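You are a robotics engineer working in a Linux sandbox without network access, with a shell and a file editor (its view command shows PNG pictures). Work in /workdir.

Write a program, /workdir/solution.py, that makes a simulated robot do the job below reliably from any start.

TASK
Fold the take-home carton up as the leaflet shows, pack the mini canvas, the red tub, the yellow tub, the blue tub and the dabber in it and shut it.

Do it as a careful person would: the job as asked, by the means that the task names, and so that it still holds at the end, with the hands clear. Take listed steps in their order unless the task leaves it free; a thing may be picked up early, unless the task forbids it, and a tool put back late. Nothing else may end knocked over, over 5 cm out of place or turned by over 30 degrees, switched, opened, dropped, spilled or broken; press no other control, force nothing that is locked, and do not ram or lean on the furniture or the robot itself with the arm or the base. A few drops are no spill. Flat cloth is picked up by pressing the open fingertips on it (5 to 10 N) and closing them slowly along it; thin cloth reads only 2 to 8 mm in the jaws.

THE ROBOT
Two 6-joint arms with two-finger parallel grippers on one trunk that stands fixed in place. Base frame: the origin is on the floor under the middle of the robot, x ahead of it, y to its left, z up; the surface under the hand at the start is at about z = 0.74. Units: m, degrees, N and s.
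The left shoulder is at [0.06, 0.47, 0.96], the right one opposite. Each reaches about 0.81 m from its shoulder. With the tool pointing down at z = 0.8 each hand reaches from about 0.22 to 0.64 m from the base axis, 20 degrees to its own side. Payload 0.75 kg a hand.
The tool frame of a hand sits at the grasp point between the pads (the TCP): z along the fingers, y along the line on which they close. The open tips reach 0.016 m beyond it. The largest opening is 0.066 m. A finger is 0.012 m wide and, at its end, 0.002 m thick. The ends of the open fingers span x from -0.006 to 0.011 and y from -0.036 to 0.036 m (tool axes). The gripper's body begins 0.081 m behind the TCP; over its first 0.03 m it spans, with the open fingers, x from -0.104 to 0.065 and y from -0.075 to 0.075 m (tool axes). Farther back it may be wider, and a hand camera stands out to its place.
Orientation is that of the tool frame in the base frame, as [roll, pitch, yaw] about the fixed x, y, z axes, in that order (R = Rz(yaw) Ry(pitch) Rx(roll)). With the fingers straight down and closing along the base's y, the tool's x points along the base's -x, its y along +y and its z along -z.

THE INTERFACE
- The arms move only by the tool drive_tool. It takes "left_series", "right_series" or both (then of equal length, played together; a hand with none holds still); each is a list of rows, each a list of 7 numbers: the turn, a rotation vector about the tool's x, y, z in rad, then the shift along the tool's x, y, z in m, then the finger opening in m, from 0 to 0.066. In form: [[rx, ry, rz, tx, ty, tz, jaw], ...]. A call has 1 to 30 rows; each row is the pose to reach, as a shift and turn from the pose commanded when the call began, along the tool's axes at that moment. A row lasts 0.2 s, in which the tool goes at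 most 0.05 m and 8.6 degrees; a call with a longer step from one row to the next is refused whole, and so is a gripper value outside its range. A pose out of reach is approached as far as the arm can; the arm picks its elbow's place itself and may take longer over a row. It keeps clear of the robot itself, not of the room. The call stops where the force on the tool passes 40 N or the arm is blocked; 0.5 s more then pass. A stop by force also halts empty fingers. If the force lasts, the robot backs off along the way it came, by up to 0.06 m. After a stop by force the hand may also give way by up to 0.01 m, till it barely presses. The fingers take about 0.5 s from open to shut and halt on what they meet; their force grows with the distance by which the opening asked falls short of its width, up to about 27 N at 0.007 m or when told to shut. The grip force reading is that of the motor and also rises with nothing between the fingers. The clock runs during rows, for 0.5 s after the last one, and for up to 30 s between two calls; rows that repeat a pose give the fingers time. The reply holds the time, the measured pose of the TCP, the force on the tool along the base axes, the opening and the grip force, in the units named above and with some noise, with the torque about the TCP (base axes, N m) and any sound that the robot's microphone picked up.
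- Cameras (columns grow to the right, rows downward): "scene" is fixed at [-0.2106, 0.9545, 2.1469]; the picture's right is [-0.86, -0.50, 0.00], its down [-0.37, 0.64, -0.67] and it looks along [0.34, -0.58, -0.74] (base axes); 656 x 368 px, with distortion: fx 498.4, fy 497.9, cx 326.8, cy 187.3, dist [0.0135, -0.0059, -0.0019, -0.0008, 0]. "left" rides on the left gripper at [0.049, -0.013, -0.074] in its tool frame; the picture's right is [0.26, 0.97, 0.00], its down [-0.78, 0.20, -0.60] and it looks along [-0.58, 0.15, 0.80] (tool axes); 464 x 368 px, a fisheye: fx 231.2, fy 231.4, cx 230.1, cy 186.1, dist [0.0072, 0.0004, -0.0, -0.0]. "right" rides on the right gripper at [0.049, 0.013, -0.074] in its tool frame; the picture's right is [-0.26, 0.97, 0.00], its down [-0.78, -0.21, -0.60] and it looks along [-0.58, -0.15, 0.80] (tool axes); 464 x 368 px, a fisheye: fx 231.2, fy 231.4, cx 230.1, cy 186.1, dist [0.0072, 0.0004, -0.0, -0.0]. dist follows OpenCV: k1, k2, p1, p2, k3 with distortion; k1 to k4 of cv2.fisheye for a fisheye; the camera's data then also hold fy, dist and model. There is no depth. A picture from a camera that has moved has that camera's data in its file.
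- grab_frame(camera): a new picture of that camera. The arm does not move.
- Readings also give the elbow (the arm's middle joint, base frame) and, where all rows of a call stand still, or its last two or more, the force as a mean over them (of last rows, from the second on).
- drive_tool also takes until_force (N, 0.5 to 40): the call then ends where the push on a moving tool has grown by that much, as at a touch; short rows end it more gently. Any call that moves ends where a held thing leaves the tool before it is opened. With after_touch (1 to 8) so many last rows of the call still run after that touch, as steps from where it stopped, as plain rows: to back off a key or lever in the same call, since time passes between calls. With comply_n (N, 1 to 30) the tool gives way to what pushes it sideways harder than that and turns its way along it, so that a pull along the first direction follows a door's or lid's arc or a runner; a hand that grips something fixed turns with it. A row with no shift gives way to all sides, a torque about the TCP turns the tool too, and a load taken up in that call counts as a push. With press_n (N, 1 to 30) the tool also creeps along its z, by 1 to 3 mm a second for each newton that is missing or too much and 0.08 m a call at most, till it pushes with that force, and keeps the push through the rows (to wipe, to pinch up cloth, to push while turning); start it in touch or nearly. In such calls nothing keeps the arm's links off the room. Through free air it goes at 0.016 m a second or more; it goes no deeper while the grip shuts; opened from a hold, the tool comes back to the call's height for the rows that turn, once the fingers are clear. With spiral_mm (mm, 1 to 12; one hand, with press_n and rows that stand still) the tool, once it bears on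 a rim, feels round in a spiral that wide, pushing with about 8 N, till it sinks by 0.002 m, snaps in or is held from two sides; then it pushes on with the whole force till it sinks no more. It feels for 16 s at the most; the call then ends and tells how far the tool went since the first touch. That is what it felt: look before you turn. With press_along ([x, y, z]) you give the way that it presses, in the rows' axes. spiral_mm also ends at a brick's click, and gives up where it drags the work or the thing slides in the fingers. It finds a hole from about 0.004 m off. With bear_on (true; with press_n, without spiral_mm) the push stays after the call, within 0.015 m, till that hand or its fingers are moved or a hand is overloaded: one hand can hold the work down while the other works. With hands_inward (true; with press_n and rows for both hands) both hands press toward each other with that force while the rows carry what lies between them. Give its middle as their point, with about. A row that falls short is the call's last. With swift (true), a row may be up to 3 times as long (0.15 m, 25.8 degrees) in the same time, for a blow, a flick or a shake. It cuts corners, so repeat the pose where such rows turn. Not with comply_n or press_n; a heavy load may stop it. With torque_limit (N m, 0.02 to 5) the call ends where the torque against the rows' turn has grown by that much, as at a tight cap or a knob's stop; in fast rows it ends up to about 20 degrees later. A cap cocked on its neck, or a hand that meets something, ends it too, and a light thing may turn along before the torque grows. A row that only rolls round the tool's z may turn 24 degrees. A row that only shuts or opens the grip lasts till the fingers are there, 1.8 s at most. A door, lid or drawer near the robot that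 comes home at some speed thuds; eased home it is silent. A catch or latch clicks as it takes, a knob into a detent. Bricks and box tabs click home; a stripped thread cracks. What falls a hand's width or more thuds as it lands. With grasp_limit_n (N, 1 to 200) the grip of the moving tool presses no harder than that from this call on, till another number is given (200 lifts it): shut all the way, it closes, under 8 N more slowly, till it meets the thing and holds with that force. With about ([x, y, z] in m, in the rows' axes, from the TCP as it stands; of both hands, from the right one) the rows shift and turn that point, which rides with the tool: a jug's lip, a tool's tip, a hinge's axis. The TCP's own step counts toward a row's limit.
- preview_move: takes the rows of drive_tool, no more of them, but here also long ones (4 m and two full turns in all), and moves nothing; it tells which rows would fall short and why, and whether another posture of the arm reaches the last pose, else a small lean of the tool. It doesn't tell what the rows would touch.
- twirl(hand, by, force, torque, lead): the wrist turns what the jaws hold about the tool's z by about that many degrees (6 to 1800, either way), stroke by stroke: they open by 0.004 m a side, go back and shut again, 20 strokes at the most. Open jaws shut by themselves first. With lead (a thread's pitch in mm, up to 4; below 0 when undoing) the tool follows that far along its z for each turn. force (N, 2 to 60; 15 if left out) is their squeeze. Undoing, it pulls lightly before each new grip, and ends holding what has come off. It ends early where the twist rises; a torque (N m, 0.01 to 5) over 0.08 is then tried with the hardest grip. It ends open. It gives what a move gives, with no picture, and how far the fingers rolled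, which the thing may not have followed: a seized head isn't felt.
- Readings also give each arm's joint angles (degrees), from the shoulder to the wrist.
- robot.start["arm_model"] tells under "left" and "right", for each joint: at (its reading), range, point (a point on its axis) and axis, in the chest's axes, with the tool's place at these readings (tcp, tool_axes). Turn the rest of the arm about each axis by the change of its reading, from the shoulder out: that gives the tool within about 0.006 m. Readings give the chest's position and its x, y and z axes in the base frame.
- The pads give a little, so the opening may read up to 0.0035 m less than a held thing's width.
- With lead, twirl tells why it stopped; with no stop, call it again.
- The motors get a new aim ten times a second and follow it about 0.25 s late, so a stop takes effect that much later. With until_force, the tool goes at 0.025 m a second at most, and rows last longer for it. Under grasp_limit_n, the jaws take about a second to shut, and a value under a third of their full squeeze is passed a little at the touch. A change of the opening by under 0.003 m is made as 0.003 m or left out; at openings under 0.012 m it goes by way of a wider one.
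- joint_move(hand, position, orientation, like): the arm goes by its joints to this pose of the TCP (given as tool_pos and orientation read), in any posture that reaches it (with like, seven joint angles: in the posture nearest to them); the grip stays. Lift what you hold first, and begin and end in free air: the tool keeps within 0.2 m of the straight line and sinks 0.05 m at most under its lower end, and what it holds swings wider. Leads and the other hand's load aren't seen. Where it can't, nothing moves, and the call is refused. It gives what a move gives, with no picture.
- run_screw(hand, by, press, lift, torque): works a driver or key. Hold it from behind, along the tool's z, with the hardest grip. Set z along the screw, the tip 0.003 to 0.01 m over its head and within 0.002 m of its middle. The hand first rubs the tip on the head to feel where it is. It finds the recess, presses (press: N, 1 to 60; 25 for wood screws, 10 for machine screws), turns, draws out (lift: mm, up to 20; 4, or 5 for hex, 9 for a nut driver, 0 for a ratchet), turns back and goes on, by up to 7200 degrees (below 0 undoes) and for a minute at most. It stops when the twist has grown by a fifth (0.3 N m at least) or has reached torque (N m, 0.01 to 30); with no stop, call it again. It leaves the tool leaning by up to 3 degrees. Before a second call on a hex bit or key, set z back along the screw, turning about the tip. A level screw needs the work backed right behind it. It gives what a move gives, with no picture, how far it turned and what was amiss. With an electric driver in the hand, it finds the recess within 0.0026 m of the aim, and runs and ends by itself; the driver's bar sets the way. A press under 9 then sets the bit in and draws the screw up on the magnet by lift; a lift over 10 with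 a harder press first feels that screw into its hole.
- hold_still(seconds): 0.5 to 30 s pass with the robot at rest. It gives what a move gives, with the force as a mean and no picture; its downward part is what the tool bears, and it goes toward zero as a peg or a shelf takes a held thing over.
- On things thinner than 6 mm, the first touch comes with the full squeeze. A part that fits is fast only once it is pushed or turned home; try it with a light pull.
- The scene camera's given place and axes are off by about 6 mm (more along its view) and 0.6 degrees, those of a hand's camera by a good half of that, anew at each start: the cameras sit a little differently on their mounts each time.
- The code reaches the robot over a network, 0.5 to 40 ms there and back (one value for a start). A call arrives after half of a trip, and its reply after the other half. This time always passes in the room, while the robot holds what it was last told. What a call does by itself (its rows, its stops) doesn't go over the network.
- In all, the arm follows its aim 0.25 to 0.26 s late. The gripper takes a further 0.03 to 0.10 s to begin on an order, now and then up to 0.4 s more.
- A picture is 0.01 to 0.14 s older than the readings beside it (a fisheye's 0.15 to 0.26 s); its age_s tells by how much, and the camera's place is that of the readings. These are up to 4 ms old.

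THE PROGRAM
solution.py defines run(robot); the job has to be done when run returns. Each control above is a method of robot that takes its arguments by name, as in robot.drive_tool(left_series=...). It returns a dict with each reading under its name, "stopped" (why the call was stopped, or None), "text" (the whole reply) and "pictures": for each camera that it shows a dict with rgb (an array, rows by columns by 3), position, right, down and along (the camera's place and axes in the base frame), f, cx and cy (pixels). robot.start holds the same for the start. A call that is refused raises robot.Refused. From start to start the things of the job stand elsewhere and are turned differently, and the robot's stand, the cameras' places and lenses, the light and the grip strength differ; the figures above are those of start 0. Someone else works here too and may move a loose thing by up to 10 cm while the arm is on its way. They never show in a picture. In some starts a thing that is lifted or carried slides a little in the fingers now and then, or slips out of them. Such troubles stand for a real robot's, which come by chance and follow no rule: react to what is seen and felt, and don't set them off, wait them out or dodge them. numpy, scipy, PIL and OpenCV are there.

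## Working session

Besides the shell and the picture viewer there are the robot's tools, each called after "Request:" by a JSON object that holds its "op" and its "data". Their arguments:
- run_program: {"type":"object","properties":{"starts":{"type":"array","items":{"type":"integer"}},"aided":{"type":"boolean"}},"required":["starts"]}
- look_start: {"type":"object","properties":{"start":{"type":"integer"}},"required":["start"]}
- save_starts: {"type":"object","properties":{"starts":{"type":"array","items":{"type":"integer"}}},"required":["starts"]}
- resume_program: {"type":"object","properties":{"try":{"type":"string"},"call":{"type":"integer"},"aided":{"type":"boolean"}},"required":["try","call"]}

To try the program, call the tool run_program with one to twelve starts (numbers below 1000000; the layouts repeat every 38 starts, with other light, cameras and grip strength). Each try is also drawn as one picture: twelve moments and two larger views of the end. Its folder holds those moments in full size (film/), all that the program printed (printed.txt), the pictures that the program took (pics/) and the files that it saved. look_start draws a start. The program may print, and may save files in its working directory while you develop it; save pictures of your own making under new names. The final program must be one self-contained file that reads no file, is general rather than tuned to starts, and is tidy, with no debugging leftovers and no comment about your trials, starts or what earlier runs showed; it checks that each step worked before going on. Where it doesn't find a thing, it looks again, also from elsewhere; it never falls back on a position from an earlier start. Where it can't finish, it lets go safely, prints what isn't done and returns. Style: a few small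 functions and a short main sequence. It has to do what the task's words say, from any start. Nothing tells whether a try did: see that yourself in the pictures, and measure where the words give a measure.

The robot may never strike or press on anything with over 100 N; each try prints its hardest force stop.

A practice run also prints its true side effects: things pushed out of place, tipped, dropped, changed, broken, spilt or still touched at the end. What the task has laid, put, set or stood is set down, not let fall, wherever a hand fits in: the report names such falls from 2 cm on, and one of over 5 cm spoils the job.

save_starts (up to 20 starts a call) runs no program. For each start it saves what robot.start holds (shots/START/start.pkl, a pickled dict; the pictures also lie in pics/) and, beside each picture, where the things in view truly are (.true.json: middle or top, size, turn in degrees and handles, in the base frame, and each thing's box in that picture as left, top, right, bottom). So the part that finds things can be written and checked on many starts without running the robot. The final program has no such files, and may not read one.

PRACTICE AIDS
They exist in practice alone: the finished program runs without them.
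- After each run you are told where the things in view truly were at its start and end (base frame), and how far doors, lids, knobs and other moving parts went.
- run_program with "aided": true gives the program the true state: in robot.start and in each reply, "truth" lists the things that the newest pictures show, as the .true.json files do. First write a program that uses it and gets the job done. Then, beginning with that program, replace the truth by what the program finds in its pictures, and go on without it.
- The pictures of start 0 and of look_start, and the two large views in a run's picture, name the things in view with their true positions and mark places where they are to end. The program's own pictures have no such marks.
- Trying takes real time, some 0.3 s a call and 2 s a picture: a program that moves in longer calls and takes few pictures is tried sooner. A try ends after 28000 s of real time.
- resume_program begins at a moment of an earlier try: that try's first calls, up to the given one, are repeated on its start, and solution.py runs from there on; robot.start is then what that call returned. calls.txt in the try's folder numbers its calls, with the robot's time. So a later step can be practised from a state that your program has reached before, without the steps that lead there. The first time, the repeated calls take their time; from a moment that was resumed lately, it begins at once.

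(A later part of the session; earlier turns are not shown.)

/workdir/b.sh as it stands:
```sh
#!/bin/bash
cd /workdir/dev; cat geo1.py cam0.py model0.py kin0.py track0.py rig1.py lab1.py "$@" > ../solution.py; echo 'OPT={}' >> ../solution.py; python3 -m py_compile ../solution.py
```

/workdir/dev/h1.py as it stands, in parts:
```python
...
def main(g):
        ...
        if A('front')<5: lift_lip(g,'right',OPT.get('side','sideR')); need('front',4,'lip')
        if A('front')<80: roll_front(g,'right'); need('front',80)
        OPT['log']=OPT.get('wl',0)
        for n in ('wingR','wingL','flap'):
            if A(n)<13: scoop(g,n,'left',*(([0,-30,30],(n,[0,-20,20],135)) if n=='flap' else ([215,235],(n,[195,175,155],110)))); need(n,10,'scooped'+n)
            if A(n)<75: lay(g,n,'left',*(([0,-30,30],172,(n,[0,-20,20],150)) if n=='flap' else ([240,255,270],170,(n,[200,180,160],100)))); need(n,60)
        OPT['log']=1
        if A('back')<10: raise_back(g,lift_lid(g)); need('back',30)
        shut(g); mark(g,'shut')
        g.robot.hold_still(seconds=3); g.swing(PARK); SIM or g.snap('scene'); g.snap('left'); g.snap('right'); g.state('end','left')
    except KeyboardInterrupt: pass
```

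```bash
cd /workdir; cat dev/geo1.py dev/cam0.py dev/model0.py dev/kin0.py dev/track0.py
```

```text
import itertools
import time
import cv2
import numpy as np
from scipy.spatial import ConvexHull
from scipy.spatial.transform import Rotation as Rot

HANDS = ('left', 'right')
def unit(v):
    v = np.asarray(v, float); return v / np.linalg.norm(v)
def rot(axis, deg): return cv2.Rodrigues(unit(axis) * np.radians(deg))[0]
def pose(R, p):
    T = np.eye(4); T[:3, :3] = R; T[:3, 3] = p; return T
def inv(T): return pose(T[:3, :3].T, -T[:3, :3].T @ T[:3, 3])
def apply(T, p): return np.asarray(p) @ T[:3, :3].T + T[:3, 3]
def aim(z, y):
    z = unit(z); y = unit(np.asarray(y, float) - z * np.dot(y, z)); return np.column_stack([np.cross(y, z), y, z])
def turn_between(A, B): return Rot.from_matrix(B[:3, :3] @ A[:3, :3].T).as_rotvec()
def sind(a): return np.sin(np.radians(a))
def cosd(a): return np.cos(np.radians(a))
class Cam:
    """A picture with its lens and its place (camera to base)."""
    def __init__(s, pic):
        s.rgb = pic['rgb']; s.fish = pic.get('model') == 'fisheye'
        s.f = np.array([pic['f'], pic.get('fy', pic['f'])]); s.c = np.array([pic['cx'], pic['cy']])
        s.k = np.zeros(5); d = np.asarray(pic.get('dist', []), float); s.k[:len(d)] = d
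        R = np.column_stack([pic['right'], pic['down'], pic['along']])
        s.T = pose(Rot.from_matrix(R).as_matrix(), pic['position'])
    def lens(s, q):
        q = np.asarray(q, float); k = s.k
        if s.fish:
            r = np.hypot(q[..., 0], q[..., 1]) + 1e-12; t = np.arctan2(r, q[..., 2]); t2 = t * t
            xy = q[..., :2] * (t * (1 + t2 * (k[0] + t2 * (k[1] + t2 * (k[2] + t2 * k[3])))) / r)[..., None]
        else:
            z = np.maximum(q[..., 2], 1e-3); x, y = q[..., 0] / z, q[..., 1] / z; r2 = np.minimum(x * x + y * y, 3)
            g = 1 + r2 * (k[0] + r2 * (k[1] + r2 * k[4]))
            xy = np.stack([x * g + 2 * k[2] * x * y + k[3] * (r2 + 2 * x * x), y * g + k[2] * (r2 + 2 * y * y) + 2 * k[3] * x * y], -1)
        return xy * s.f + s.c
    def project(s, p, T=None):
        return s.lens(apply(inv(s.T if T is None else T), p))
    def ray(s, uv):
        xy = (np.asarray(uv, float) - s.c) / s.f; g = xy.copy()
        for _ in range(8):
            if s.fish:
                t = np.linalg.norm(g, axis=-1, keepdims=True) + 1e-12
                q = np.concatenate([g / t * np.sin(t), np.cos(t)], -1)
            else: q = np.concatenate([g, np.ones_like(g[..., :1])], -1)
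            g = g + xy - (s.lens(q) - s.c) / s.f
        return q / np.linalg.norm(q, axis=-1, keepdims=True)
    def on_plane(s, uv, z, T=None):
        T = s.T if T is None else T; d = s.ray(uv) @ T[:3, :3].T
        return T[:3, 3] + d * ((z - T[2, 3]) / d[..., 2])[..., None]
from scipy import ndimage
from scipy.spatial import ConvexHull
TABLE_Z = 0.74
CARD = 0.0028
def _mirror(half): return half + [(-u, v) for u, v in half[::-1]]
def _blank():
    """name: (parent, point on the crease, crease axis, outline), in mm on the flat blank."""
    P = {'base': (None, (0, 0), (1, 0), _mirror([(91.5, -96.5), (91.5, 96.5)])),
         'front': ('base', (0, -96.5), (-1, 0), _mirror([(93.6, -144.7), (93.6, -96.5)])),
         'top': ('front', (0, -144.7), (-1, 0), _mirror([(89.7, -151.5), (90, -144.7)])),
         'inner': ('top', (0, -151.5), (-1, 0), _mirror([(32.5, -196.1), (35, -199), (66, -199), (68.5, -196.1), (86.6, -196.1), (89.7, -151.5)])),
         'back': ('base', (0, 96.5), (1, 0), _mirror([(92, 96.5), (92, 144.5)])),
         'lid': ('back', (0, 144.5), (1, 0), _mirror([(86.7, 144.5), (86.7, 327.7)])),
         'flap': ('lid', (0, 327.7), (1, 0), _mirror([(81.5, 327.7), (69.5, 366.4)]))}
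    for n, s in (('L', -1), ('R', 1)):
        f = lambda pts: [(s * u, v) for u, v in pts][::s]
        P['side' + n] = ('base', (s * 91.5, 0), (0, -s), f([(91.5, -93.3), (140, -93.3), (140, 93.3), (91.5, 93.3)]))
        P['fear' + n] = ('side' + n, (0, -93.3), (-1, 0), f([(95.3, -152), (128, -152), (138.1, -133), (138.1, -93.3), (95.3, -93.3)]))
        P['bear' + n] = ('side' + n, (0, 93.3), (1, 0), f([(95.3, 93.3), (138.1, 93.3), (138.1, 128), (128, 147.1), (95.3, 147.1)]))
        P['wing' + n] = ('lid', (s * 86.7, 0), (0, -s), f([(86.7, 149.2), (97, 152.4), (107, 160.6), (117, 173.6), (127.3, 193), (127.3, 304.5), (86.7, 320.2)]))
    return {n: (p, np.array([*h, 0]) / 1000 + [0, 0, CARD / 2], np.array([*a, 0.]), np.array(o) / 1000) for n, (p, h, a, o) in P.items()}
PANELS = _blank()
SLOTS = [np.array([(s * 33, -92.1), (s * 69.5, -92.1), (s * 69.5, -87.3), (s * 33, -87.3)][::s]) / 1000 for s in (-1, 1)]

def fold(angles):
    """Each panel's place in the carton's frame at these crease angles."""
    F = {'base': np.eye(4)}
    for n, (parent, h, axis, _) in PANELS.items():
        if parent:
            R = rot(axis, angles.get(n, 0.)); F[n] = F[parent] @ pose(R, h - R @ h)
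    return F

def inside(poly, q):
    a, b = poly, np.roll(poly, -1, 0); x, y = q[:, :1], q[:, 1:2]
    cross = ((a[:, 1] > y) != (b[:, 1] > y)) & (x < (b[:, 0] - a[:, 0]) * (y - a[:, 1]) / (b[:, 1] - a[:, 1] + 1e-12) + a[:, 0])
    return cross.sum(1) % 2 == 1

def rim_points(step=0.004):
    """Points on the blank's cut outline: panel, place, outward normal."""
    out = []
    for n, (_, _, _, o) in PANELS.items():
        for a, b in zip(o, np.roll(o, -1, 0)):
            L = np.linalg.norm(b - a); d = (b - a) / L; k = int(L / step)
            for t in (np.arange(k) + .5) / max(k, 1):
                out.append((n, a + (b - a) * t, np.array([d[1], -d[0]])))
    names, p, nrm = (np.array(x) for x in zip(*out))
    gap = np.ones(len(p))
    for off in (0.006, 0.001):
        for _, _, _, o in PANELS.values(): gap[inside(o, p + off * nrm)] = off
    return names, p, nrm, gap
SHOULDER = {'left': np.array([0.06, 0.47, 0.96]), 'right': np.array([0.06, -0.47, 0.96])}
UPPER, KINK, FORE, HAND = np.hypot(0.3, 0.06), np.degrees(np.arctan(0.2)), 0.3, 0.1997
X, Y, Z = np.eye(3)
TOOL = np.array([[0, 0, 1], [0, 1, 0], [-1, 0, 0.]])
def joints_of(h, reading):
    q = np.delete(np.array(reading[h + '_joint angles'], float), 2)
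    return q * ([-1, 1, 1, -1, 1, -1] if h == 'left' else 1)
def chain(h, q):
    """Tool pose, and each joint's point and axis."""
    R0 = rot(Z, q[0]); s = SHOULDER[h]
    e = s + R0 @ rot(Y, q[1] + KINK) @ Z * UPPER
    R2 = R0 @ rot(Y, q[1] + q[2] - 90); w = e + R2[:, 0] * FORE
    R3 = R2 @ rot(X, q[3]); R5 = R3 @ rot(Y, q[4]) @ rot(X, q[5])
    return pose(R5 @ TOOL, w + R5[:, 0] * HAND), np.array([s, s, e, w, w, w]), np.array([Z, R0[:, 1], R0[:, 1], R2[:, 0], R3[:, 1], R5[:, 0]])
def solve(h, T, like=None):
    d = T[:3, 3] - HAND * T[:3, 2] - SHOULDER[h]; L = np.linalg.norm(d)
    q0 = np.degrees(np.arctan2(d[1], d[0]))
    bend = np.degrees(np.arccos(np.clip((L * L - UPPER ** 2 - FORE ** 2) / (2 * UPPER * FORE), -1, 1)))
    lean = np.degrees(np.arctan2(np.hypot(d[0], d[1]), d[2]) - np.arctan2(FORE * np.sin(np.radians(bend)), UPPER + FORE * np.cos(np.radians(bend))))
    q1, q2 = lean - KINK, bend + KINK
    M = (rot(Z, q0) @ rot(Y, q1 + q2 - 90)).T @ T[:3, :3] @ TOOL.T
    q4 = np.degrees(np.arccos(np.clip(M[0, 0], -1, 1))); q3 = np.degrees(np.arctan2(M[1, 0], -M[2, 0])); q5 = np.degrees(np.arctan2(M[0, 1], M[0, 2]))
    q = np.array([q0, q1, q2, q3, q4, q5])
    if like is not None and like[4] < 0: q[3:] = (q3 + 360) % 360 - 180, -q4, (q5 + 360) % 360 - 180
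    return q, L
NAMES = list(PANELS)
HINGES = NAMES[1:]
def _lineage(n): return [] if n == 'base' else _lineage(PANELS[n][0]) + [n]
MOVED_BY = np.array([[j in _lineage(n) for j in HINGES] for n in NAMES])
def _edges(step=0.005):
    """Points along the panels' borders: panel, place, outward normal, and the panel creased on there (or -1)."""
    out = []
    for i, n in enumerate(NAMES):
        for o in [PANELS[n][3]] + ([s[::-1] for s in SLOTS] if n == 'base' else []):
            for a, b in zip(o, np.roll(o, -1, 0)):
                L = np.linalg.norm(b - a); m = np.array([(b - a)[1], -(b - a)[0]]) / L; k = round(L / step)
                for t in (np.arange(k) + .5) / max(k, 1):
                    p = a + (b - a) * t
                    near = [j for j, c in enumerate(NAMES) if j != i and inside(PANELS[c][3], (p + 0.0005 * m)[None])[0]]
                    if not near or near[0] > i:
                        out += [(i, (*p, z), (*m, 0), near[0] if near else -1) for z in (0, CARD)]
    return [np.array(c) for c in zip(*out)]
E_PANEL, E_POINT, E_OUT, E_CREASE = _edges()
def _hull(o):
    v = o[ConvexHull(o).vertices]; d = np.roll(v, -1, 0) - v; m = np.c_[d[:, 1], -d[:, 0]] / np.linalg.norm(d, axis=1)[:, None]
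    return m, (m * v).sum(1)
HULLS = [_hull(PANELS[n][3]) for n in NAMES]

def panel_hits(F, eye, points):
    """For each panel, where the line of sight to each point meets it (1 is at the point), or inf."""
    out = np.full((len(NAMES), len(points)), np.inf)
    for i, (m, c) in enumerate(HULLS):
        I = inv(F[i]); e = apply(I, eye); d = apply(I, points) - e
        for z in (0.0003, CARD - 0.0003):
            t = (z - e[2]) / np.where(abs(d[:, 2]) < 1e-9, 1e-9, d[:, 2])
            ok = (((e[:2] + d[:, :2] * t[:, None]) @ m.T - c).max(1) < -0.0003) & (t > 0)
            out[i] = np.minimum(out[i], np.where(ok, t, np.inf))
    return out

def turned(T, w, d):
    return pose(Rot.from_rotvec(w).as_matrix() @ T[:3, :3], T[:3, 3] + d)

class Belief:
    """A Kalman filter over the carton's pose, its crease angles and the errors of both arms."""
    CARTON, ANGLES, ARM = slice(0, 6), slice(6, 20), {'left': slice(20, 29), 'right': slice(29, 38)}
    def __init__(s, C):
        s.C0 = C; s.x = np.zeros(38)
        arm = [*np.radians([.5, .6, .8, 2, 2, 2]), .002, .002, .002]
        s.P = np.diag(np.array([.002, .002, .05, .015, .015, .0002] + [.003] * 14 + arm * 2) ** 2)
    def carton(s, x=None):
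        x = s.x if x is None else x; return turned(s.C0, x[:3], x[3:6])
    def angles(s): return dict(zip(HINGES, np.degrees(s.x[s.ANGLES])))
    def frames(s, x=None):
        x = s.x if x is None else x; F = fold(dict(zip(HINGES, np.degrees(x[s.ANGLES])))); C = s.carton(x)
        return np.array([C @ F[n] for n in NAMES])
    def reset(s, i, value, sd):
        s.x[i] = value; s.P[i, :] = s.P[:, i] = 0; s.P[i, i] = sd ** 2
    def expect(s, name, deg, sd): s.reset(6 + HINGES.index(name), np.radians(deg), np.radians(sd))
    def loosen(s, part, sd): s.P[part, part] += np.diag(np.square(sd))
    def shaken(s, shift, turn, tilt=0.):
        """The carton may have slid, turned and tipped by about this much (m, degrees)."""
        s.C0 = s.carton(); s.x[:6] = 0
        s.loosen(s.CARTON, [*np.radians([tilt, tilt, turn]), shift, shift, np.radians(tilt) * .08])
    def level(s):
        C = s.carton(); s.C0 = pose(rot(Z, np.degrees(np.arctan2(C[1, 0], C[0, 0]))), [*C[:2, 3], TABLE_Z]); s.x[:6] = 0
        for i, sd in ((0, .002), (1, .002), (5, .0002)): s.reset(i, 0, sd)
    @staticmethod
    def arm_jacobian(h, q):
        T, P, A = chain(h, q)
        return np.block([[A.T, np.zeros((3, 3))], [np.cross(A, T[:3, 3] - P).T, np.eye(3)]])
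    def true_tool(s, h, T, q, x=None, sign=1):
        e = sign * s.arm_jacobian(h, q) @ (s.x if x is None else x)[s.ARM[h]]; return turned(T, e[:3], e[3:])

    def sight(s, cam, h, T, q, mount, x):
        """The edges in view: pixel, normal, kind, and the normal shift's derivative by the state."""
        F = s.frames(x); tool = s.true_tool(h, T, q, x); eye = tool @ mount
        R = F[E_PANEL, :3, :3]; top = E_POINT[:, 2] > 0; crease = E_CREASE >= 0
        bend = np.where(crease, x[5 + E_CREASE], 0)
        local = E_POINT - E_OUT * (top * np.tan(np.clip(bend, 0, 2.1) / 2) * CARD / 2)[:, None]
        p = np.einsum('nij,nj->ni', R, local) + F[E_PANEL, :3, 3]; m = np.einsum('nij,nj->ni', R, E_OUT)
        up = R[:, :, 2] * np.where(top, 1, -1)[:, None]; v = eye[:3, 3] - p; far = np.linalg.norm(v, axis=1)
        face, cut = (up * v).sum(1) / far > 0.05, (m * v).sum(1) / far > 0.05
        uv = cam.project(p, eye); H, W = cam.rgb.shape[:2]
        k = np.flatnonzero((face | cut & ~crease) & (uv > 3).all(1) & (uv < [W - 4, H - 4]).all(1) & (p[:, 2] > TABLE_Z - .02))
        hits = panel_hits(F, eye[:3, 3], p[k]); col = np.arange(len(k))
        hits[E_PANEL[k], col] = np.inf; hits[np.where(crease[k], E_CREASE[k], E_PANEL[k]), col] = np.inf
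        first = hits.min(0); keep = first > 1 - 0.0005 / far[k]; k = k[keep]; backed = np.isfinite(first[keep])
        p, uv, face, cut, crease = p[k], uv[k], face[k], cut[k], crease[k]
        D = np.stack([(cam.project(p + 1e-4 * e, eye) - uv) / 1e-4 for e in np.eye(3)], -1)
        t = np.einsum('nij,nj->ni', D, np.cross(up[k], m[k])); size = np.linalg.norm(t, axis=1); t /= size[:, None]
        n = np.c_[t[:, 1], -t[:, 0]]; g = np.einsum('ni,nij->nj', n, D)
        flip = np.sign((g * np.where(face[:, None], m[k], up[k])).sum(1))[:, None]; n, g = n * flip, g * flip
        kind = np.where(crease, np.where(abs(bend[k]) < .45, 3, 2), np.where(face, np.where(cut | ~backed, 0, 2), 1))
        band = np.where(cut, abs((g * up[k]).sum(1)) * CARD, 0)
        J = np.zeros((len(k), 38)); J[:, :3] = np.cross(p - F[0, :3, 3], g); J[:, 3:6] = g
        for j, name in enumerate(HINGES):
            J[:, 6 + j] = MOVED_BY[E_PANEL[k], j] * (np.cross(p - apply(F[j + 1], PANELS[name][1]), g) @ (F[j + 1, :3, :3] @ PANELS[name][2]))
        J[:, s.ARM[h]] = -np.c_[np.cross(p - tool[:3, 3], g), g] @ s.arm_jacobian(h, q)
        weight = np.clip(size * 0.005 / 4, 0, 1) * np.where((kind == 1) & (band < 2.5), 0, 1) * np.array([1, .5, .5, .25])[kind]
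        k2 = weight > 0
        return uv[k2], n[k2], kind[k2], J[k2], weight[k2], E_PANEL[k][k2]

    @staticmethod
    def profiles(grey, blind, uv, n, kind, reach):
        """How strongly the picture shows each edge at each shift along its normal."""
        d = np.arange(-reach - 2, reach + 2.1, 0.5 if reach < 8 else 1.); step = round(1 / (d[1] - d[0]))
        def sample(img, side, border):
            w = (uv[:, None] + n[:, None] * d[None, :, None] + side * n[:, None, ::-1] * [1, -1]).astype(np.float32)
            return cv2.remap(img, w[..., 0], w[..., 1], cv2.INTER_LINEAR, borderValue=border)
        g = sum(sample(grey, a, 0) for a in (-2, 0, 2)) / 3; a = 2 * step; mid = g[:, a:-a]
        fall = g[:, step:-3 * step] - g[:, 3 * step:-step]
        e = np.choose(kind[:, None], [fall, -fall, 1.5 * abs(fall), 3 * (np.minimum(g[:, :-2 * a], g[:, 2 * a:]) - mid)])
        hidden = sample(blind, 0, 1)[:, a:-a] > 0
        return d[a:-a], np.where(hidden, 0, np.clip(e, 0, None)), hidden[:, hidden.shape[1] // 2]

    def update(s, pic, h, T, q, mount):
        """Fits the model to a hand camera's picture. Returns the share of edges found, for each panel and in all."""
        cam = Cam(pic); view = (cam, h, T, q, mount)
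        light = np.percentile(cam.rgb[..., 0], 90)
        blind = cv2.dilate(cv2.morphologyEx((cam.rgb.max(2) < 0.36 * light).astype(np.uint8), cv2.MORPH_OPEN, np.ones((6, 6))), np.ones((7, 7))).astype(np.float32)
        log = np.log(cam.rgb[..., 0].astype(np.float32) + 0.25 * light)
        x = s.x.copy(); info = np.linalg.inv(s.P); P = s.P
        for round_, keep in enumerate((1, .6, .35, .2, .12, .07, .04, 0, 0)):
            uv, n, kind, J, weight, panel = s.sight(*view, x)
            if len(uv) < 15: return {}, 0.
            sd = np.clip(keep * np.sqrt(((J @ s.P) * J).sum(1)), 0, 20) + 0.8
            reach = int(min(40, 2.5 * np.percentile(sd, 90)))
            d, e, hidden = s.profiles(cv2.GaussianBlur(log, (0, 0), 0.6 + reach / 25), blind, uv, n, kind, reach)
            peak = (e >= np.roll(e, 1, 1)) & (e > np.roll(e, -1, 1)); peak[:, [0, -1]] = False
            like = peak * np.clip((e - 0.012) / 0.08, 0, 1) * (1 + e)
            lo, hi = np.roll(e, 1, 1), np.roll(e, -1, 1)
            at = d + (d[1] - d[0]) * np.clip((hi - lo) / (2 * (2 * e - lo - hi) + 1e-6), -.5, .5)
            dx = np.zeros(38)
            for _ in range(4):
                w = like * np.exp(-0.5 * ((at - (J @ dx)[:, None]) / sd[:, None]) ** 2)
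                total = w.sum(1); r = (w * at).sum(1) / (total + 1e-9)
                w = weight * ~hidden * total / (total + 0.15) / (2 * sd) ** 2
                A = J.T @ (J * w[:, None]) + info
                dx = np.linalg.solve(A, J.T @ (w * r) - info @ (x - s.x))
            x += dx
        found = (total > 0.2) * weight * ~hidden; seen = weight * ~hidden * (kind < 2)
        share = {n: ((found * (kind < 2))[panel == i].sum(), seen[panel == i].sum()) for i, n in enumerate(NAMES)}
        s.debug = (uv, n, kind, hidden, total, r)
        s.fit = x, np.linalg.inv(A)
        return share, (found * (kind < 2)).sum() / (seen.sum() + 5)
    def accept(s): s.x, s.P = s.fit[0], (s.fit[1] + s.fit[1].T) / 2
```

```bash
cd /workdir; cat sim/go.py sim/states.py; cat scratch/lv.py scratch/zoom.py; ls runs; ls runs/029* | head -50
```

```text
"""python3 sim/go.py file.py ['kw=..'] : runs main() of dev/file in the local model"""
import sys,time as _t; sys.path.insert(0,'/workdir/sim')
from sim import *
from states import *
PARTS=('geo1','cam0','model0','kin0','track0','rig1')
def load(files,**kw):
    ns={}; fold=kw.pop('fold',None); opts=kw.pop('opts',{})
    s=Sim(**kw)
    if fold: s.setfold(fold); s.wait(.1)
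    s.start=s.reply(None); s.start['pictures']={h:s.picture(h) for h in HANDS}; ns['SIM']=s; ns['OPT']=opts
    for f in [*PARTS,'lab1',*files]:
        fn='/workdir/dev/'+f.replace('.py','')+'.py'; exec(compile(open(fn).read(),fn,'exec'),ns)
    class T:
        sleep=staticmethod(s.wait)
    ns['time']=T
    return s,ns
if __name__=='__main__':
    kw=eval('dict(%s)'%(sys.argv[2] if len(sys.argv)>2 else '')); cols=kw.pop('cols',4); t=_t.time()
    s,ns=load(sys.argv[1].split(','),**kw); ns['run'](s)
    if s.frames: s.sheet(cols)
    print('wall',round(_t.time()-t,1),'peak',round(s.peak))
EARS=dict(sideL=75,sideR=75,fearL=98,fearR=98,bearL=98,bearR=98)
EARS2=dict(sideL=66,sideR=66,fearL=85,fearR=85,bearL=85,bearR=85)
def E(S,e=85,**k): return dict(sideL=S,sideR=S,fearL=e,fearR=e,bearL=e,bearR=e,**k)
def TRAY(**k): return dict(sideL=89,sideR=89,fearL=89,fearR=89,bearL=89,bearR=89,front=90,top=90,inner=90,**k)
#!/usr/bin/env python3
import sys,cv2,numpy as np,pickle,glob
# usage: lv.py run scale cols tags...
run,sc,cols=sys.argv[1],float(sys.argv[2]),int(sys.argv[3])
run=sorted(glob.glob(f'/workdir/runs/{run}*'))[-1]
L=pickle.load(open(run+'/log.pkl','rb'))
tags=sys.argv[4:]
ims=[]
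for i,e in enumerate(L):
    if tags and e['tag'] not in tags and str(i) not in tags: continue
    im=e['pic']['rgb'][:,:,::-1].copy()
    if e['cam']!='scene': im=cv2.rotate(im,cv2.ROTATE_180)
    im=cv2.resize(im,None,fx=sc,fy=sc,interpolation=cv2.INTER_CUBIC if sc>=1 else cv2.INTER_AREA)
    cv2.putText(im,f"{i} {e['cam']} {e['tag']}",(4,14),0,0.5,(0,255,255),1)
    ims.append(im)
H=max(i.shape[0] for i in ims);W=max(i.shape[1] for i in ims)
ims=[np.pad(i,((0,H-i.shape[0]),(0,W-i.shape[1]),(0,0))) for i in ims]
while len(ims)%cols: ims.append(np.zeros((H,W,3),np.uint8))
cv2.imwrite('/workdir/scratch/a.png',np.vstack([np.hstack(ims[i:i+cols]) for i in range(0,len(ims),cols)]))
import sys,cv2,numpy as np,pickle,glob
# zoom.py run x0 y0 w h scale cols idx...
run=sorted(glob.glob(f'/workdir/runs/{sys.argv[1]}*'))[-1]; x,y,w,h,sc,cols=map(int,sys.argv[2:8])
L=pickle.load(open(run+'/log.pkl','rb')); ims=[]
for i in map(int,sys.argv[8:]):
    e=L[i]; im=e['pic']['rgb'][:,:,::-1]
    if e['cam']!='scene': im=cv2.rotate(im,cv2.ROTATE_180)
    im=cv2.resize(im[y:y+h,x:x+w],None,fx=sc,fy=sc,interpolation=cv2.INTER_CUBIC); cv2.putText(im,f"{i} {e['tag']}",(4,14),0,0.5,(0,255,255),1); ims.append(im)
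while len(ims)%cols: ims.append(ims[0]*0)
cv2.imwrite('/workdir/scratch/a.png',np.vstack([np.hstack(ims[i:i+cols]) for i in range(0,len(ims),cols)]))
002_start0
003_start0
004_start15
005_start15
006_start15
007_start15
008_start15
009_start15
010_start15
011_start15
012_start15
013_start15
014_start3
014_start41
014_start79
015_start3
015_start41
016_start3
017_start3
018_start3
019_start11
019_start15
019_start19
020_start15
021_start15
022_start15
023_start11
023_start15
023_start18
023_start19
024_start11
024_start15
024_start18
024_start49
024_start8
025_start10
025_start11
025_start18
025_start8
026_start10
026_start11
026_start18
026_start8
027_start11
027_start15
027_start8
028_start11
028_start15
028_start18
028_start8
029_start10
029_start11
029_start14
029_start15
029_start18
029_start8
runs/029_start10:
calls.txt
film
film.png
log.pkl
log.txt
pics
printed.txt
solution.py
states.pkl

runs/029_start11:
calls.txt
film
film.png
log.pkl
log.txt
pics
printed.txt
solution.py
states.pkl

runs/029_start14:
calls.txt
film
film.png
log.pkl
log.txt
pics
printed.txt
solution.py
states.pkl

runs/029_start15:
calls.txt
film
film.png
log.pkl
log.txt
pics
printed.txt
solution.py
states.pkl

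runs/029_start18:
calls.txt
film
film.png
log.pkl
log.txt
```

```bash
cd /workdir; sed -i "s/        shut(g); mark(g,'shut')/        if not OPT.get('shut'): raise KeyboardInterrupt\n        shut(g); mark(g,'shut')/" dev/h1.py; ./b.sh act5.py h1.py
```

```text
(no output)
```

Request:
{"op": "run_program", "data": {"starts": [8,11,15,18], "aided": true}}

```text
start 8: the program ran to its end; ended at 56 s after 56 calls; force stops 1, the hardest at 44 N; side effects: none; picture: runs/030_start8/film.png
truly, at the start (base frame, m): take-home carton middle [0.376, -0.053, 0.741], turned -5.0 degrees; mini canvas middle [0.491, -0.358, 0.754], turned 94.0 degrees; take-home carton inside top [0.376, -0.051, 0.743], turned -5.0 degrees; red tub middle [0.341, 0.435, 0.756], turned -110.0 degrees; yellow tub middle [0.408, 0.411, 0.756], turned -70.0 degrees; blue tub middle [0.476, 0.386, 0.756], turned -30.0 degrees; dabber middle [0.606, -0.355, 0.754], turned -176.0 degrees; take-home carton front wall middle [0.366, -0.173, 0.741], turned to -0.0 degrees (shut 90.0, open 0.0); take-home carton wall top middle [0.364, -0.201, 0.741], turned to -0.0 degrees (shut 90.0, open 0.0); take-home carton left front ear middle [0.251, -0.165, 0.741], turned to -0.0 degrees (shut 90.0, open 0.0); take-home carton inner wall middle [0.362, -0.227, 0.741], turned to 0.0 degrees (shut 90.0, open 0.0); take-home carton left side middle [0.261, -0.043, 0.741], turned to -0.0 degrees (shut 90.0, open 0.0); take-home carton right front ear middle [0.481, -0.185, 0.741], turned to -0.0 degrees (shut 90.0, open 0.0); take-home carton right side middle [0.492, -0.063, 0.741], turned to 0.0 degrees (shut 90.0, open 0.0); take-home carton left lid wing middle [0.291, 0.194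, 0.741], turned to 0.0 degrees (shut 90.0, open 0.0); take-home carton lid middle [0.396, 0.182, 0.741], turned to 0.0 degrees (shut 90.0, open 0.0)
truly, at the end (base frame, m): take-home carton middle [0.412, -0.062, 0.742], turned 4.0 degrees; mini canvas middle [0.491, -0.358, 0.754], turned 94.0 degrees; take-home carton inside top [0.411, -0.061, 0.743], turned 4.0 degrees; red tub middle [0.341, 0.435, 0.756], turned -110.0 degrees; blue tub middle [0.476, 0.386, 0.756], turned -30.0 degrees; dabber middle [0.606, -0.355, 0.754], turned -176.0 degrees; take-home carton left side middle [0.297, -0.07, 0.748], turned to 15.8 degrees (shut 90.0, open 0.0); take-home carton left front ear middle [0.306, -0.193, 0.748], turned to 0.0 degrees (shut 90.0, open 0.0); take-home carton back wall middle [0.403, 0.058, 0.742], turned to 0.0 degrees (shut 90.0, open 0.0); take-home carton left back ear middle [0.289, 0.049, 0.748], turned to 0.2 degrees (shut 90.0, open 0.0); take-home carton front wall middle [0.42, -0.183, 0.742], turned to 0.0 degrees (shut 90.0, open 0.0); take-home carton wall top middle [0.422, -0.21, 0.742], turned to -0.0 degrees (shut 90.0, open 0.0); take-home carton right side middle [0.527, -0.054, 0.742], turned to 0.0 degrees (shut 90.0, open 0.0); take-home carton right back ear middle [0.518, 0.066, 0.742], turned to 0.1 degrees (shut 90.0, open 0.0); take-home carton inner wall middle [0.424, -0.237, 0.742], turned to -0.0 degrees (shut 90.0, open 0.0); take-home carton lid middle [0.395, 0.173, 0.741], turned to -0.0 degrees (shut 90.0, open 0.0)
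truly, parts that move: take-home carton front wall turns from 90 (shut) to 0 (open) degrees: -0 at the start, -0 to -0 on the way, 0 at the end; take-home carton wall top turns from 90 (shut) to 0 (open) degrees: -0 at the start, -0 to -0 on the way, -0 at the end; take-home carton left front ear turns from 90 (shut) to 0 (open) degrees: -0 at the start, -0 to -0 on the way, 0 at the end; take-home carton inner wall turns from 90 (shut) to 0 (open) degrees: 0 at the start, 0 to 0 on the way, -0 at the end; take-home carton left side turns from 90 (shut) to 0 (open) degrees: -0 at the start, -0 to 47.8 on the way, 15.8 at the end; take-home carton right front ear turns from 90 (shut) to 0 (open) degrees: -0 at the start, -0 to -0 on the way, 0 at the end; take-home carton right side turns from 90 (shut) to 0 (open) degrees: 0 at the start, 0 to 0 on the way, 0 at the end; take-home carton left lid wing turns from 90 (shut) to 0 (open) degrees: 0 at the start, 0 to 0.1 on the way, 0.1 at the end

start 11: the program ran to its end; ended at 358 s after 350 calls; force stops 2, the hardest at 45 N; side effects: th board1 was pushed out of place; th box left side is still touched; picture: runs/030_start11/film.png
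truly, at the start (base frame, m): take-home carton middle [0.391, -0.121, 0.741], turned 0.0 degrees; mini canvas middle [0.353, -0.409, 0.754], turned 57.0 degrees; take-home carton inside top [0.391, -0.119, 0.743], turned 0.0 degrees; red tub middle [0.39, 0.338, 0.756], turned -98.0 degrees; yellow tub middle [0.461, 0.328, 0.756], turned -58.0 degrees; blue tub middle [0.533, 0.318, 0.756], turned -18.0 degrees; dabber middle [0.446, -0.477, 0.754], turned 147.0 degrees; take-home carton left lid wing middle [0.284, 0.118, 0.741], turned to 0.0 degrees (shut 90.0, open 0.0); take-home carton lid middle [0.39, 0.115, 0.741], turned to 0.0 degrees (shut 90.0, open 0.0); take-home carton lid flap middle [0.389, 0.226, 0.741], turned to 0.0 degrees (shut 90.0, open 0.0); take-home carton left back ear middle [0.275, -0.001, 0.741], turned to 0.0 degrees (shut 90.0, open 0.0); take-home carton back wall middle [0.39, 0.0, 0.741], turned to -0.0 degrees (shut 90.0, open 0.0); take-home carton right lid wing middle [0.495, 0.119, 0.741], turned to 0.0 degrees (shut 90.0, open 0.0); take-home carton left side middle [0.276, -0.122, 0.741], turned to 0.0 degrees (shut 90.0, open 0.0); take-home carton left front ear middle [0.277, -0.244, 0.741], turned to -0.0 degrees (shut 90.0, open 0.0); take-home carton front wall middle [0.392, -0.242, 0.741], turned to -0.0 degrees (shut 90.0, open 0.0)
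truly, at the end (base frame, m): take-home carton middle [0.312, 0.082, 0.742], turned 37.0 degrees; mini canvas middle [0.353, -0.409, 0.754], turned 57.0 degrees; take-home carton inside top [0.311, 0.083, 0.743], turned 37.0 degrees; red tub middle [0.429, 0.498, 0.756], turned -96.0 degrees; yellow tub middle [0.5, 0.489, 0.756], turned -57.0 degrees; blue tub middle [0.571, 0.479, 0.756], turned -18.0 degrees; dabber middle [0.446, -0.477, 0.754], turned 147.0 degrees; take-home carton right lid wing middle [0.252, 0.336, 0.742], turned to -0.1 degrees (shut 90.0, open 0.0); take-home carton lid middle [0.169, 0.27, 0.742], turned to -0.5 degrees (shut 90.0, open 0.0); take-home carton right back ear middle [0.31, 0.213, 0.773], turned to 62.6 degrees (shut 90.0, open 0.0); take-home carton right side middle [0.392, 0.142, 0.764], turned to 68.5 degrees (shut 90.0, open 0.0); take-home carton back wall middle [0.239, 0.178, 0.742], turned to 0.3 degrees (shut 90.0, open 0.0); take-home carton lid flap middle [0.102, 0.359, 0.741], turned to 0.1 degrees (shut 90.0, open 0.0); take-home carton left back ear middle [0.199, 0.115, 0.77], turned to 86.2 degrees (shut 90.0, open 0.0); take-home carton right front ear middle [0.429, 0.048, 0.774], turned to 82.2 degrees (shut 90.0, open 0.0); take-home carton left side middle [0.235, 0.024, 0.765], turned to 78.6 degrees (shut 90.0, open 0.0)
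truly, parts that move: take-home carton left lid wing turns from 90 (shut) to 0 (open) degrees: 0 at the start, 0 to 0.2 on the way, 0.2 at the end; take-home carton lid turns from 90 (shut) to 0 (open) degrees: 0 at the start, -0.6 to 0 on the way, -0.5 at the end; take-home carton lid flap turns from 90 (shut) to 0 (open) degrees: 0 at the start, 0 to 0.1 on the way, 0.1 at the end; take-home carton left back ear turns from 90 (shut) to 0 (open) degrees: 0 at the start, -41.6 to 172 on the way, 86.2 at the end; take-home carton back wall turns from 90 (shut) to 0 (open) degrees: -0 at the start, -0 to 9.7 on the way, 0.3 at the end; take-home carton right lid wing turns from 90 (shut) to 0 (open) degrees: 0 at the start, -0.4 to 4.5 on the way, -0.1 at the end; take-home carton left side turns from 90 (shut) to 0 (open) degrees: 0 at the start, 0 to 148.8 on the way, 78.6 at the end; take-home carton left front ear turns from 90 (shut) to 0 (open) degrees: -0 at the start, -41.6 to 172 on the way, 85.9 at the end

start 15: the program ran to its end; ended at 255 s after 256 calls; force stops 0; side effects: none; picture: runs/030_start15/film.png
truly, at the start (base frame, m): take-home carton middle [0.418, -0.075, 0.741], turned 2.0 degrees; mini canvas middle [0.511, -0.337, 0.754], turned -70.0 degrees; take-home carton inside top [0.418, -0.073, 0.743], turned 2.0 degrees; red tub middle [0.462, 0.522, 0.756], turned 165.0 degrees; yellow tub middle [0.444, 0.453, 0.756], turned -155.0 degrees; blue tub middle [0.426, 0.383, 0.756], turned -115.0 degrees; dabber middle [0.401, -0.372, 0.754], turned 20.0 degrees; take-home carton left side middle [0.303, -0.08, 0.741], turned to 0.0 degrees (shut 90.0, open 0.0); take-home carton left front ear middle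 [0.308, -0.202, 0.741], turned to -0.0 degrees (shut 90.0, open 0.0); take-home carton left back ear middle [0.298, 0.04, 0.741], turned to 0.0 degrees (shut 90.0, open 0.0); take-home carton front wall middle [0.423, -0.196, 0.741], turned to -0.0 degrees (shut 90.0, open 0.0); take-home carton back wall middle [0.413, 0.046, 0.741], turned to -0.0 degrees (shut 90.0, open 0.0); take-home carton wall top middle [0.424, -0.223, 0.741], turned to -0.0 degrees (shut 90.0, open 0.0); take-home carton inner wall middle [0.425, -0.25, 0.741], turned to 0.0 degrees (shut 90.0, open 0.0); take-home carton right side middle [0.534, -0.07, 0.741], turned to 0.0 degrees (shut 90.0, open 0.0); take-home carton lid flap middle [0.404, 0.272, 0.741], turned to 0.0 degrees (shut 90.0, open 0.0)
truly, at the end (base frame, m): take-home carton middle [0.369, -0.054, 0.742], turned -1.0 degrees; mini canvas middle [0.511, -0.337, 0.754], turned -70.0 degrees; take-home carton inside top [0.369, -0.052, 0.743], turned -1.0 degrees; red tub middle [0.462, 0.522, 0.756], turned 165.0 degrees; yellow tub middle [0.444, 0.453, 0.756], turned -155.0 degrees; dabber middle [0.401, -0.372, 0.754], turned 20.0 degrees; take-home carton right front ear middle [0.435, -0.152, 0.772], turned to 83.0 degrees (shut 90.0, open 0.0); take-home carton inner wall middle [0.365, -0.229, 0.743], turned to 0.9 degrees (shut 90.0, open 0.0); take-home carton wall top middle [0.365, -0.202, 0.742], turned to 1.3 degrees (shut 90.0, open 0.0); take-home carton left front ear middle [0.3, -0.146, 0.77], turned to 87.2 degrees (shut 90.0, open 0.0); take-home carton front wall middle [0.366, -0.174, 0.742], turned to 0.1 degrees (shut 90.0, open 0.0); take-home carton left side middle [0.274, -0.051, 0.765],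 turned to 81.0 degrees (shut 90.0, open 0.0); take-home carton right side middle [0.466, -0.056, 0.765], turned to 76.8 degrees (shut 90.0, open 0.0); canvas board middle [0.455, -0.358, 0.749], turned -70.0 degrees; take-home carton right back ear middle [0.443, 0.041, 0.771], turned to 82.2 degrees (shut 90.0, open 0.0); take-home carton back wall middle [0.372, 0.067, 0.742], turned to 0.2 degrees (shut 90.0, open 0.0)
truly, parts that move: take-home carton left side turns from 90 (shut) to 0 (open) degrees: 0 at the start, 0 to 152.7 on the way, 81 at the end; take-home carton left front ear turns from 90 (shut) to 0 (open) degrees: -0 at the start, -46.7 to 172 on the way, 87.2 at the end; take-home carton left back ear turns from 90 (shut) to 0 (open) degrees: 0 at the start, -46.6 to 172 on the way, 88.1 at the end; take-home carton front wall turns from 90 (shut) to 0 (open) degrees: -0 at the start, -0 to 0.2 on the way, 0.1 at the end; take-home carton back wall turns from 90 (shut) to 0 (open) degrees: -0 at the start, -0 to 8.7 on the way, 0.2 at the end; take-home carton wall top turns from 90 (shut) to 0 (open) degrees: -0 at the start, -0 to 1.3 on the way, 1.3 at the end; take-home carton inner wall turns from 90 (shut) to 0 (open) degrees: 0 at the start, 0 to 0.9 on the way, 0.9 at the end; take-home carton right side turns from 90 (shut) to 0 (open) degrees: 0 at the start, 0 to 147.7 on the way, 76.8 at the end

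start 18: the program ran to its end; ended at 266 s after 259 calls; force stops 2, the hardest at 40 N; side effects: none; picture: runs/030_start18/film.png
truly, at the start (base frame, m): take-home carton middle [0.378, -0.072, 0.741], turned 6.0 degrees; mini canvas middle [0.502, -0.435, 0.754], turned -124.0 degrees; take-home carton inside top [0.378, -0.07, 0.743], turned 6.0 degrees; red tub middle [0.416, 0.445, 0.756], turned -112.0 degrees; yellow tub middle [0.483, 0.418, 0.756], turned -72.0 degrees; blue tub middle [0.549, 0.391, 0.756], turned -32.0 degrees; dabber middle [0.41, -0.366, 0.754], turned -34.0 degrees; take-home carton left side middle [0.263, -0.084, 0.741], turned to -0.0 degrees (shut 90.0, open 0.0); take-home carton lid middle [0.354, 0.163, 0.741], turned to -0.0 degrees (shut 90.0, open 0.0); take-home carton left lid wing middle [0.248, 0.155, 0.741], turned to 0.0 degrees (shut 90.0, open 0.0); take-home carton back wall middle [0.366, 0.048, 0.741], turned to -0.0 degrees (shut 90.0, open 0.0); take-home carton left back ear middle [0.251, 0.036, 0.741], turned to 0.0 degrees (shut 90.0, open 0.0); take-home carton lid flap middle [0.342, 0.274, 0.741], turned to 0.0 degrees (shut 90.0, open 0.0); take-home carton left front ear middle [0.276, -0.206, 0.741], turned to -0.0 degrees (shut 90.0, open 0.0); take-home carton right lid wing middle [0.458, 0.178, 0.741], turned to 0.0 degrees (shut 90.0, open 0.0); take-home carton front wall middle [0.391, -0.192, 0.741], turned to -0.0 degrees (shut 90.0, open 0.0)
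truly, at the end (base frame, m): take-home carton middle [0.373, -0.059, 0.742], turned -1.0 degrees; mini canvas middle [0.502, -0.435, 0.754], turned -124.0 degrees; take-home carton inside top [0.373, -0.057, 0.743], turned -1.0 degrees; red tub middle [0.416, 0.445, 0.756], turned -112.0 degrees; yellow tub middle [0.483, 0.418, 0.756], turned -72.0 degrees; blue tub middle [0.549, 0.391, 0.756], turned -32.0 degrees; dabber middle [0.41, -0.366, 0.754], turned -34.0 degrees; take-home carton right front ear middle [0.441, -0.157, 0.771], turned to 81.0 degrees (shut 90.0, open 0.0); take-home carton inner wall middle [0.371, -0.234, 0.742], turned to 0.1 degrees (shut 90.0, open 0.0); take-home carton wall top middle [0.371, -0.207, 0.742], turned to -0.1 degrees (shut 90.0, open 0.0); take-home carton left front ear middle [0.301, -0.155, 0.773], turned to 81.9 degrees (shut 90.0, open 0.0); take-home carton left side middle [0.274, -0.058, 0.765], turned to 73.6 degrees (shut 90.0, open 0.0); take-home carton front wall middle [0.372, -0.179, 0.742], turned to 0.0 degrees (shut 90.0, open 0.0); take-home carton right side middle [0.47, -0.059, 0.765], turned to 76.9 degrees (shut 90.0, open 0.0); take-home carton left back ear middle [0.301, 0.04, 0.772], turned to 80.5 degrees (shut 90.0, open 0.0); take-home carton right back ear middle [0.444, 0.038, 0.771], turned to 82.2 degrees (shut 90.0, open 0.0)
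truly, parts that move: take-home carton left side turns from 90 (shut) to 0 (open) degrees: -0 at the start, -0 to 149.7 on the way, 73.6 at the end; take-home carton lid turns from 90 (shut) to 0 (open) degrees: -0 at the start, -0 to -0 on the way, 0 at the end; take-home carton left lid wing turns from 90 (shut) to 0 (open) degrees: 0 at the start, 0 to 0.4 on the way, 0.4 at the end; take-home carton back wall turns from 90 (shut) to 0 (open) degrees: -0 at the start, -0 to 6.6 on the way, 0.4 at the end; take-home carton left back ear turns from 90 (shut) to 0 (open) degrees: 0 at the start, -36.3 to 160.9 on the way, 80.5 at the end; take-home carton lid flap turns from 90 (shut) to 0 (open) degrees: 0 at the start, 0 to 0 on the way, 0 at the end; take-home carton left front ear turns from 90 (shut) to 0 (open) degrees: -0 at the start, -36.3 to 160.9 on the way, 81.9 at the end; take-home carton right lid wing turns from 90 (shut) to 0 (open) degrees: 0 at the start, 0 to 3.9 on the way, 1.3 at the end
```

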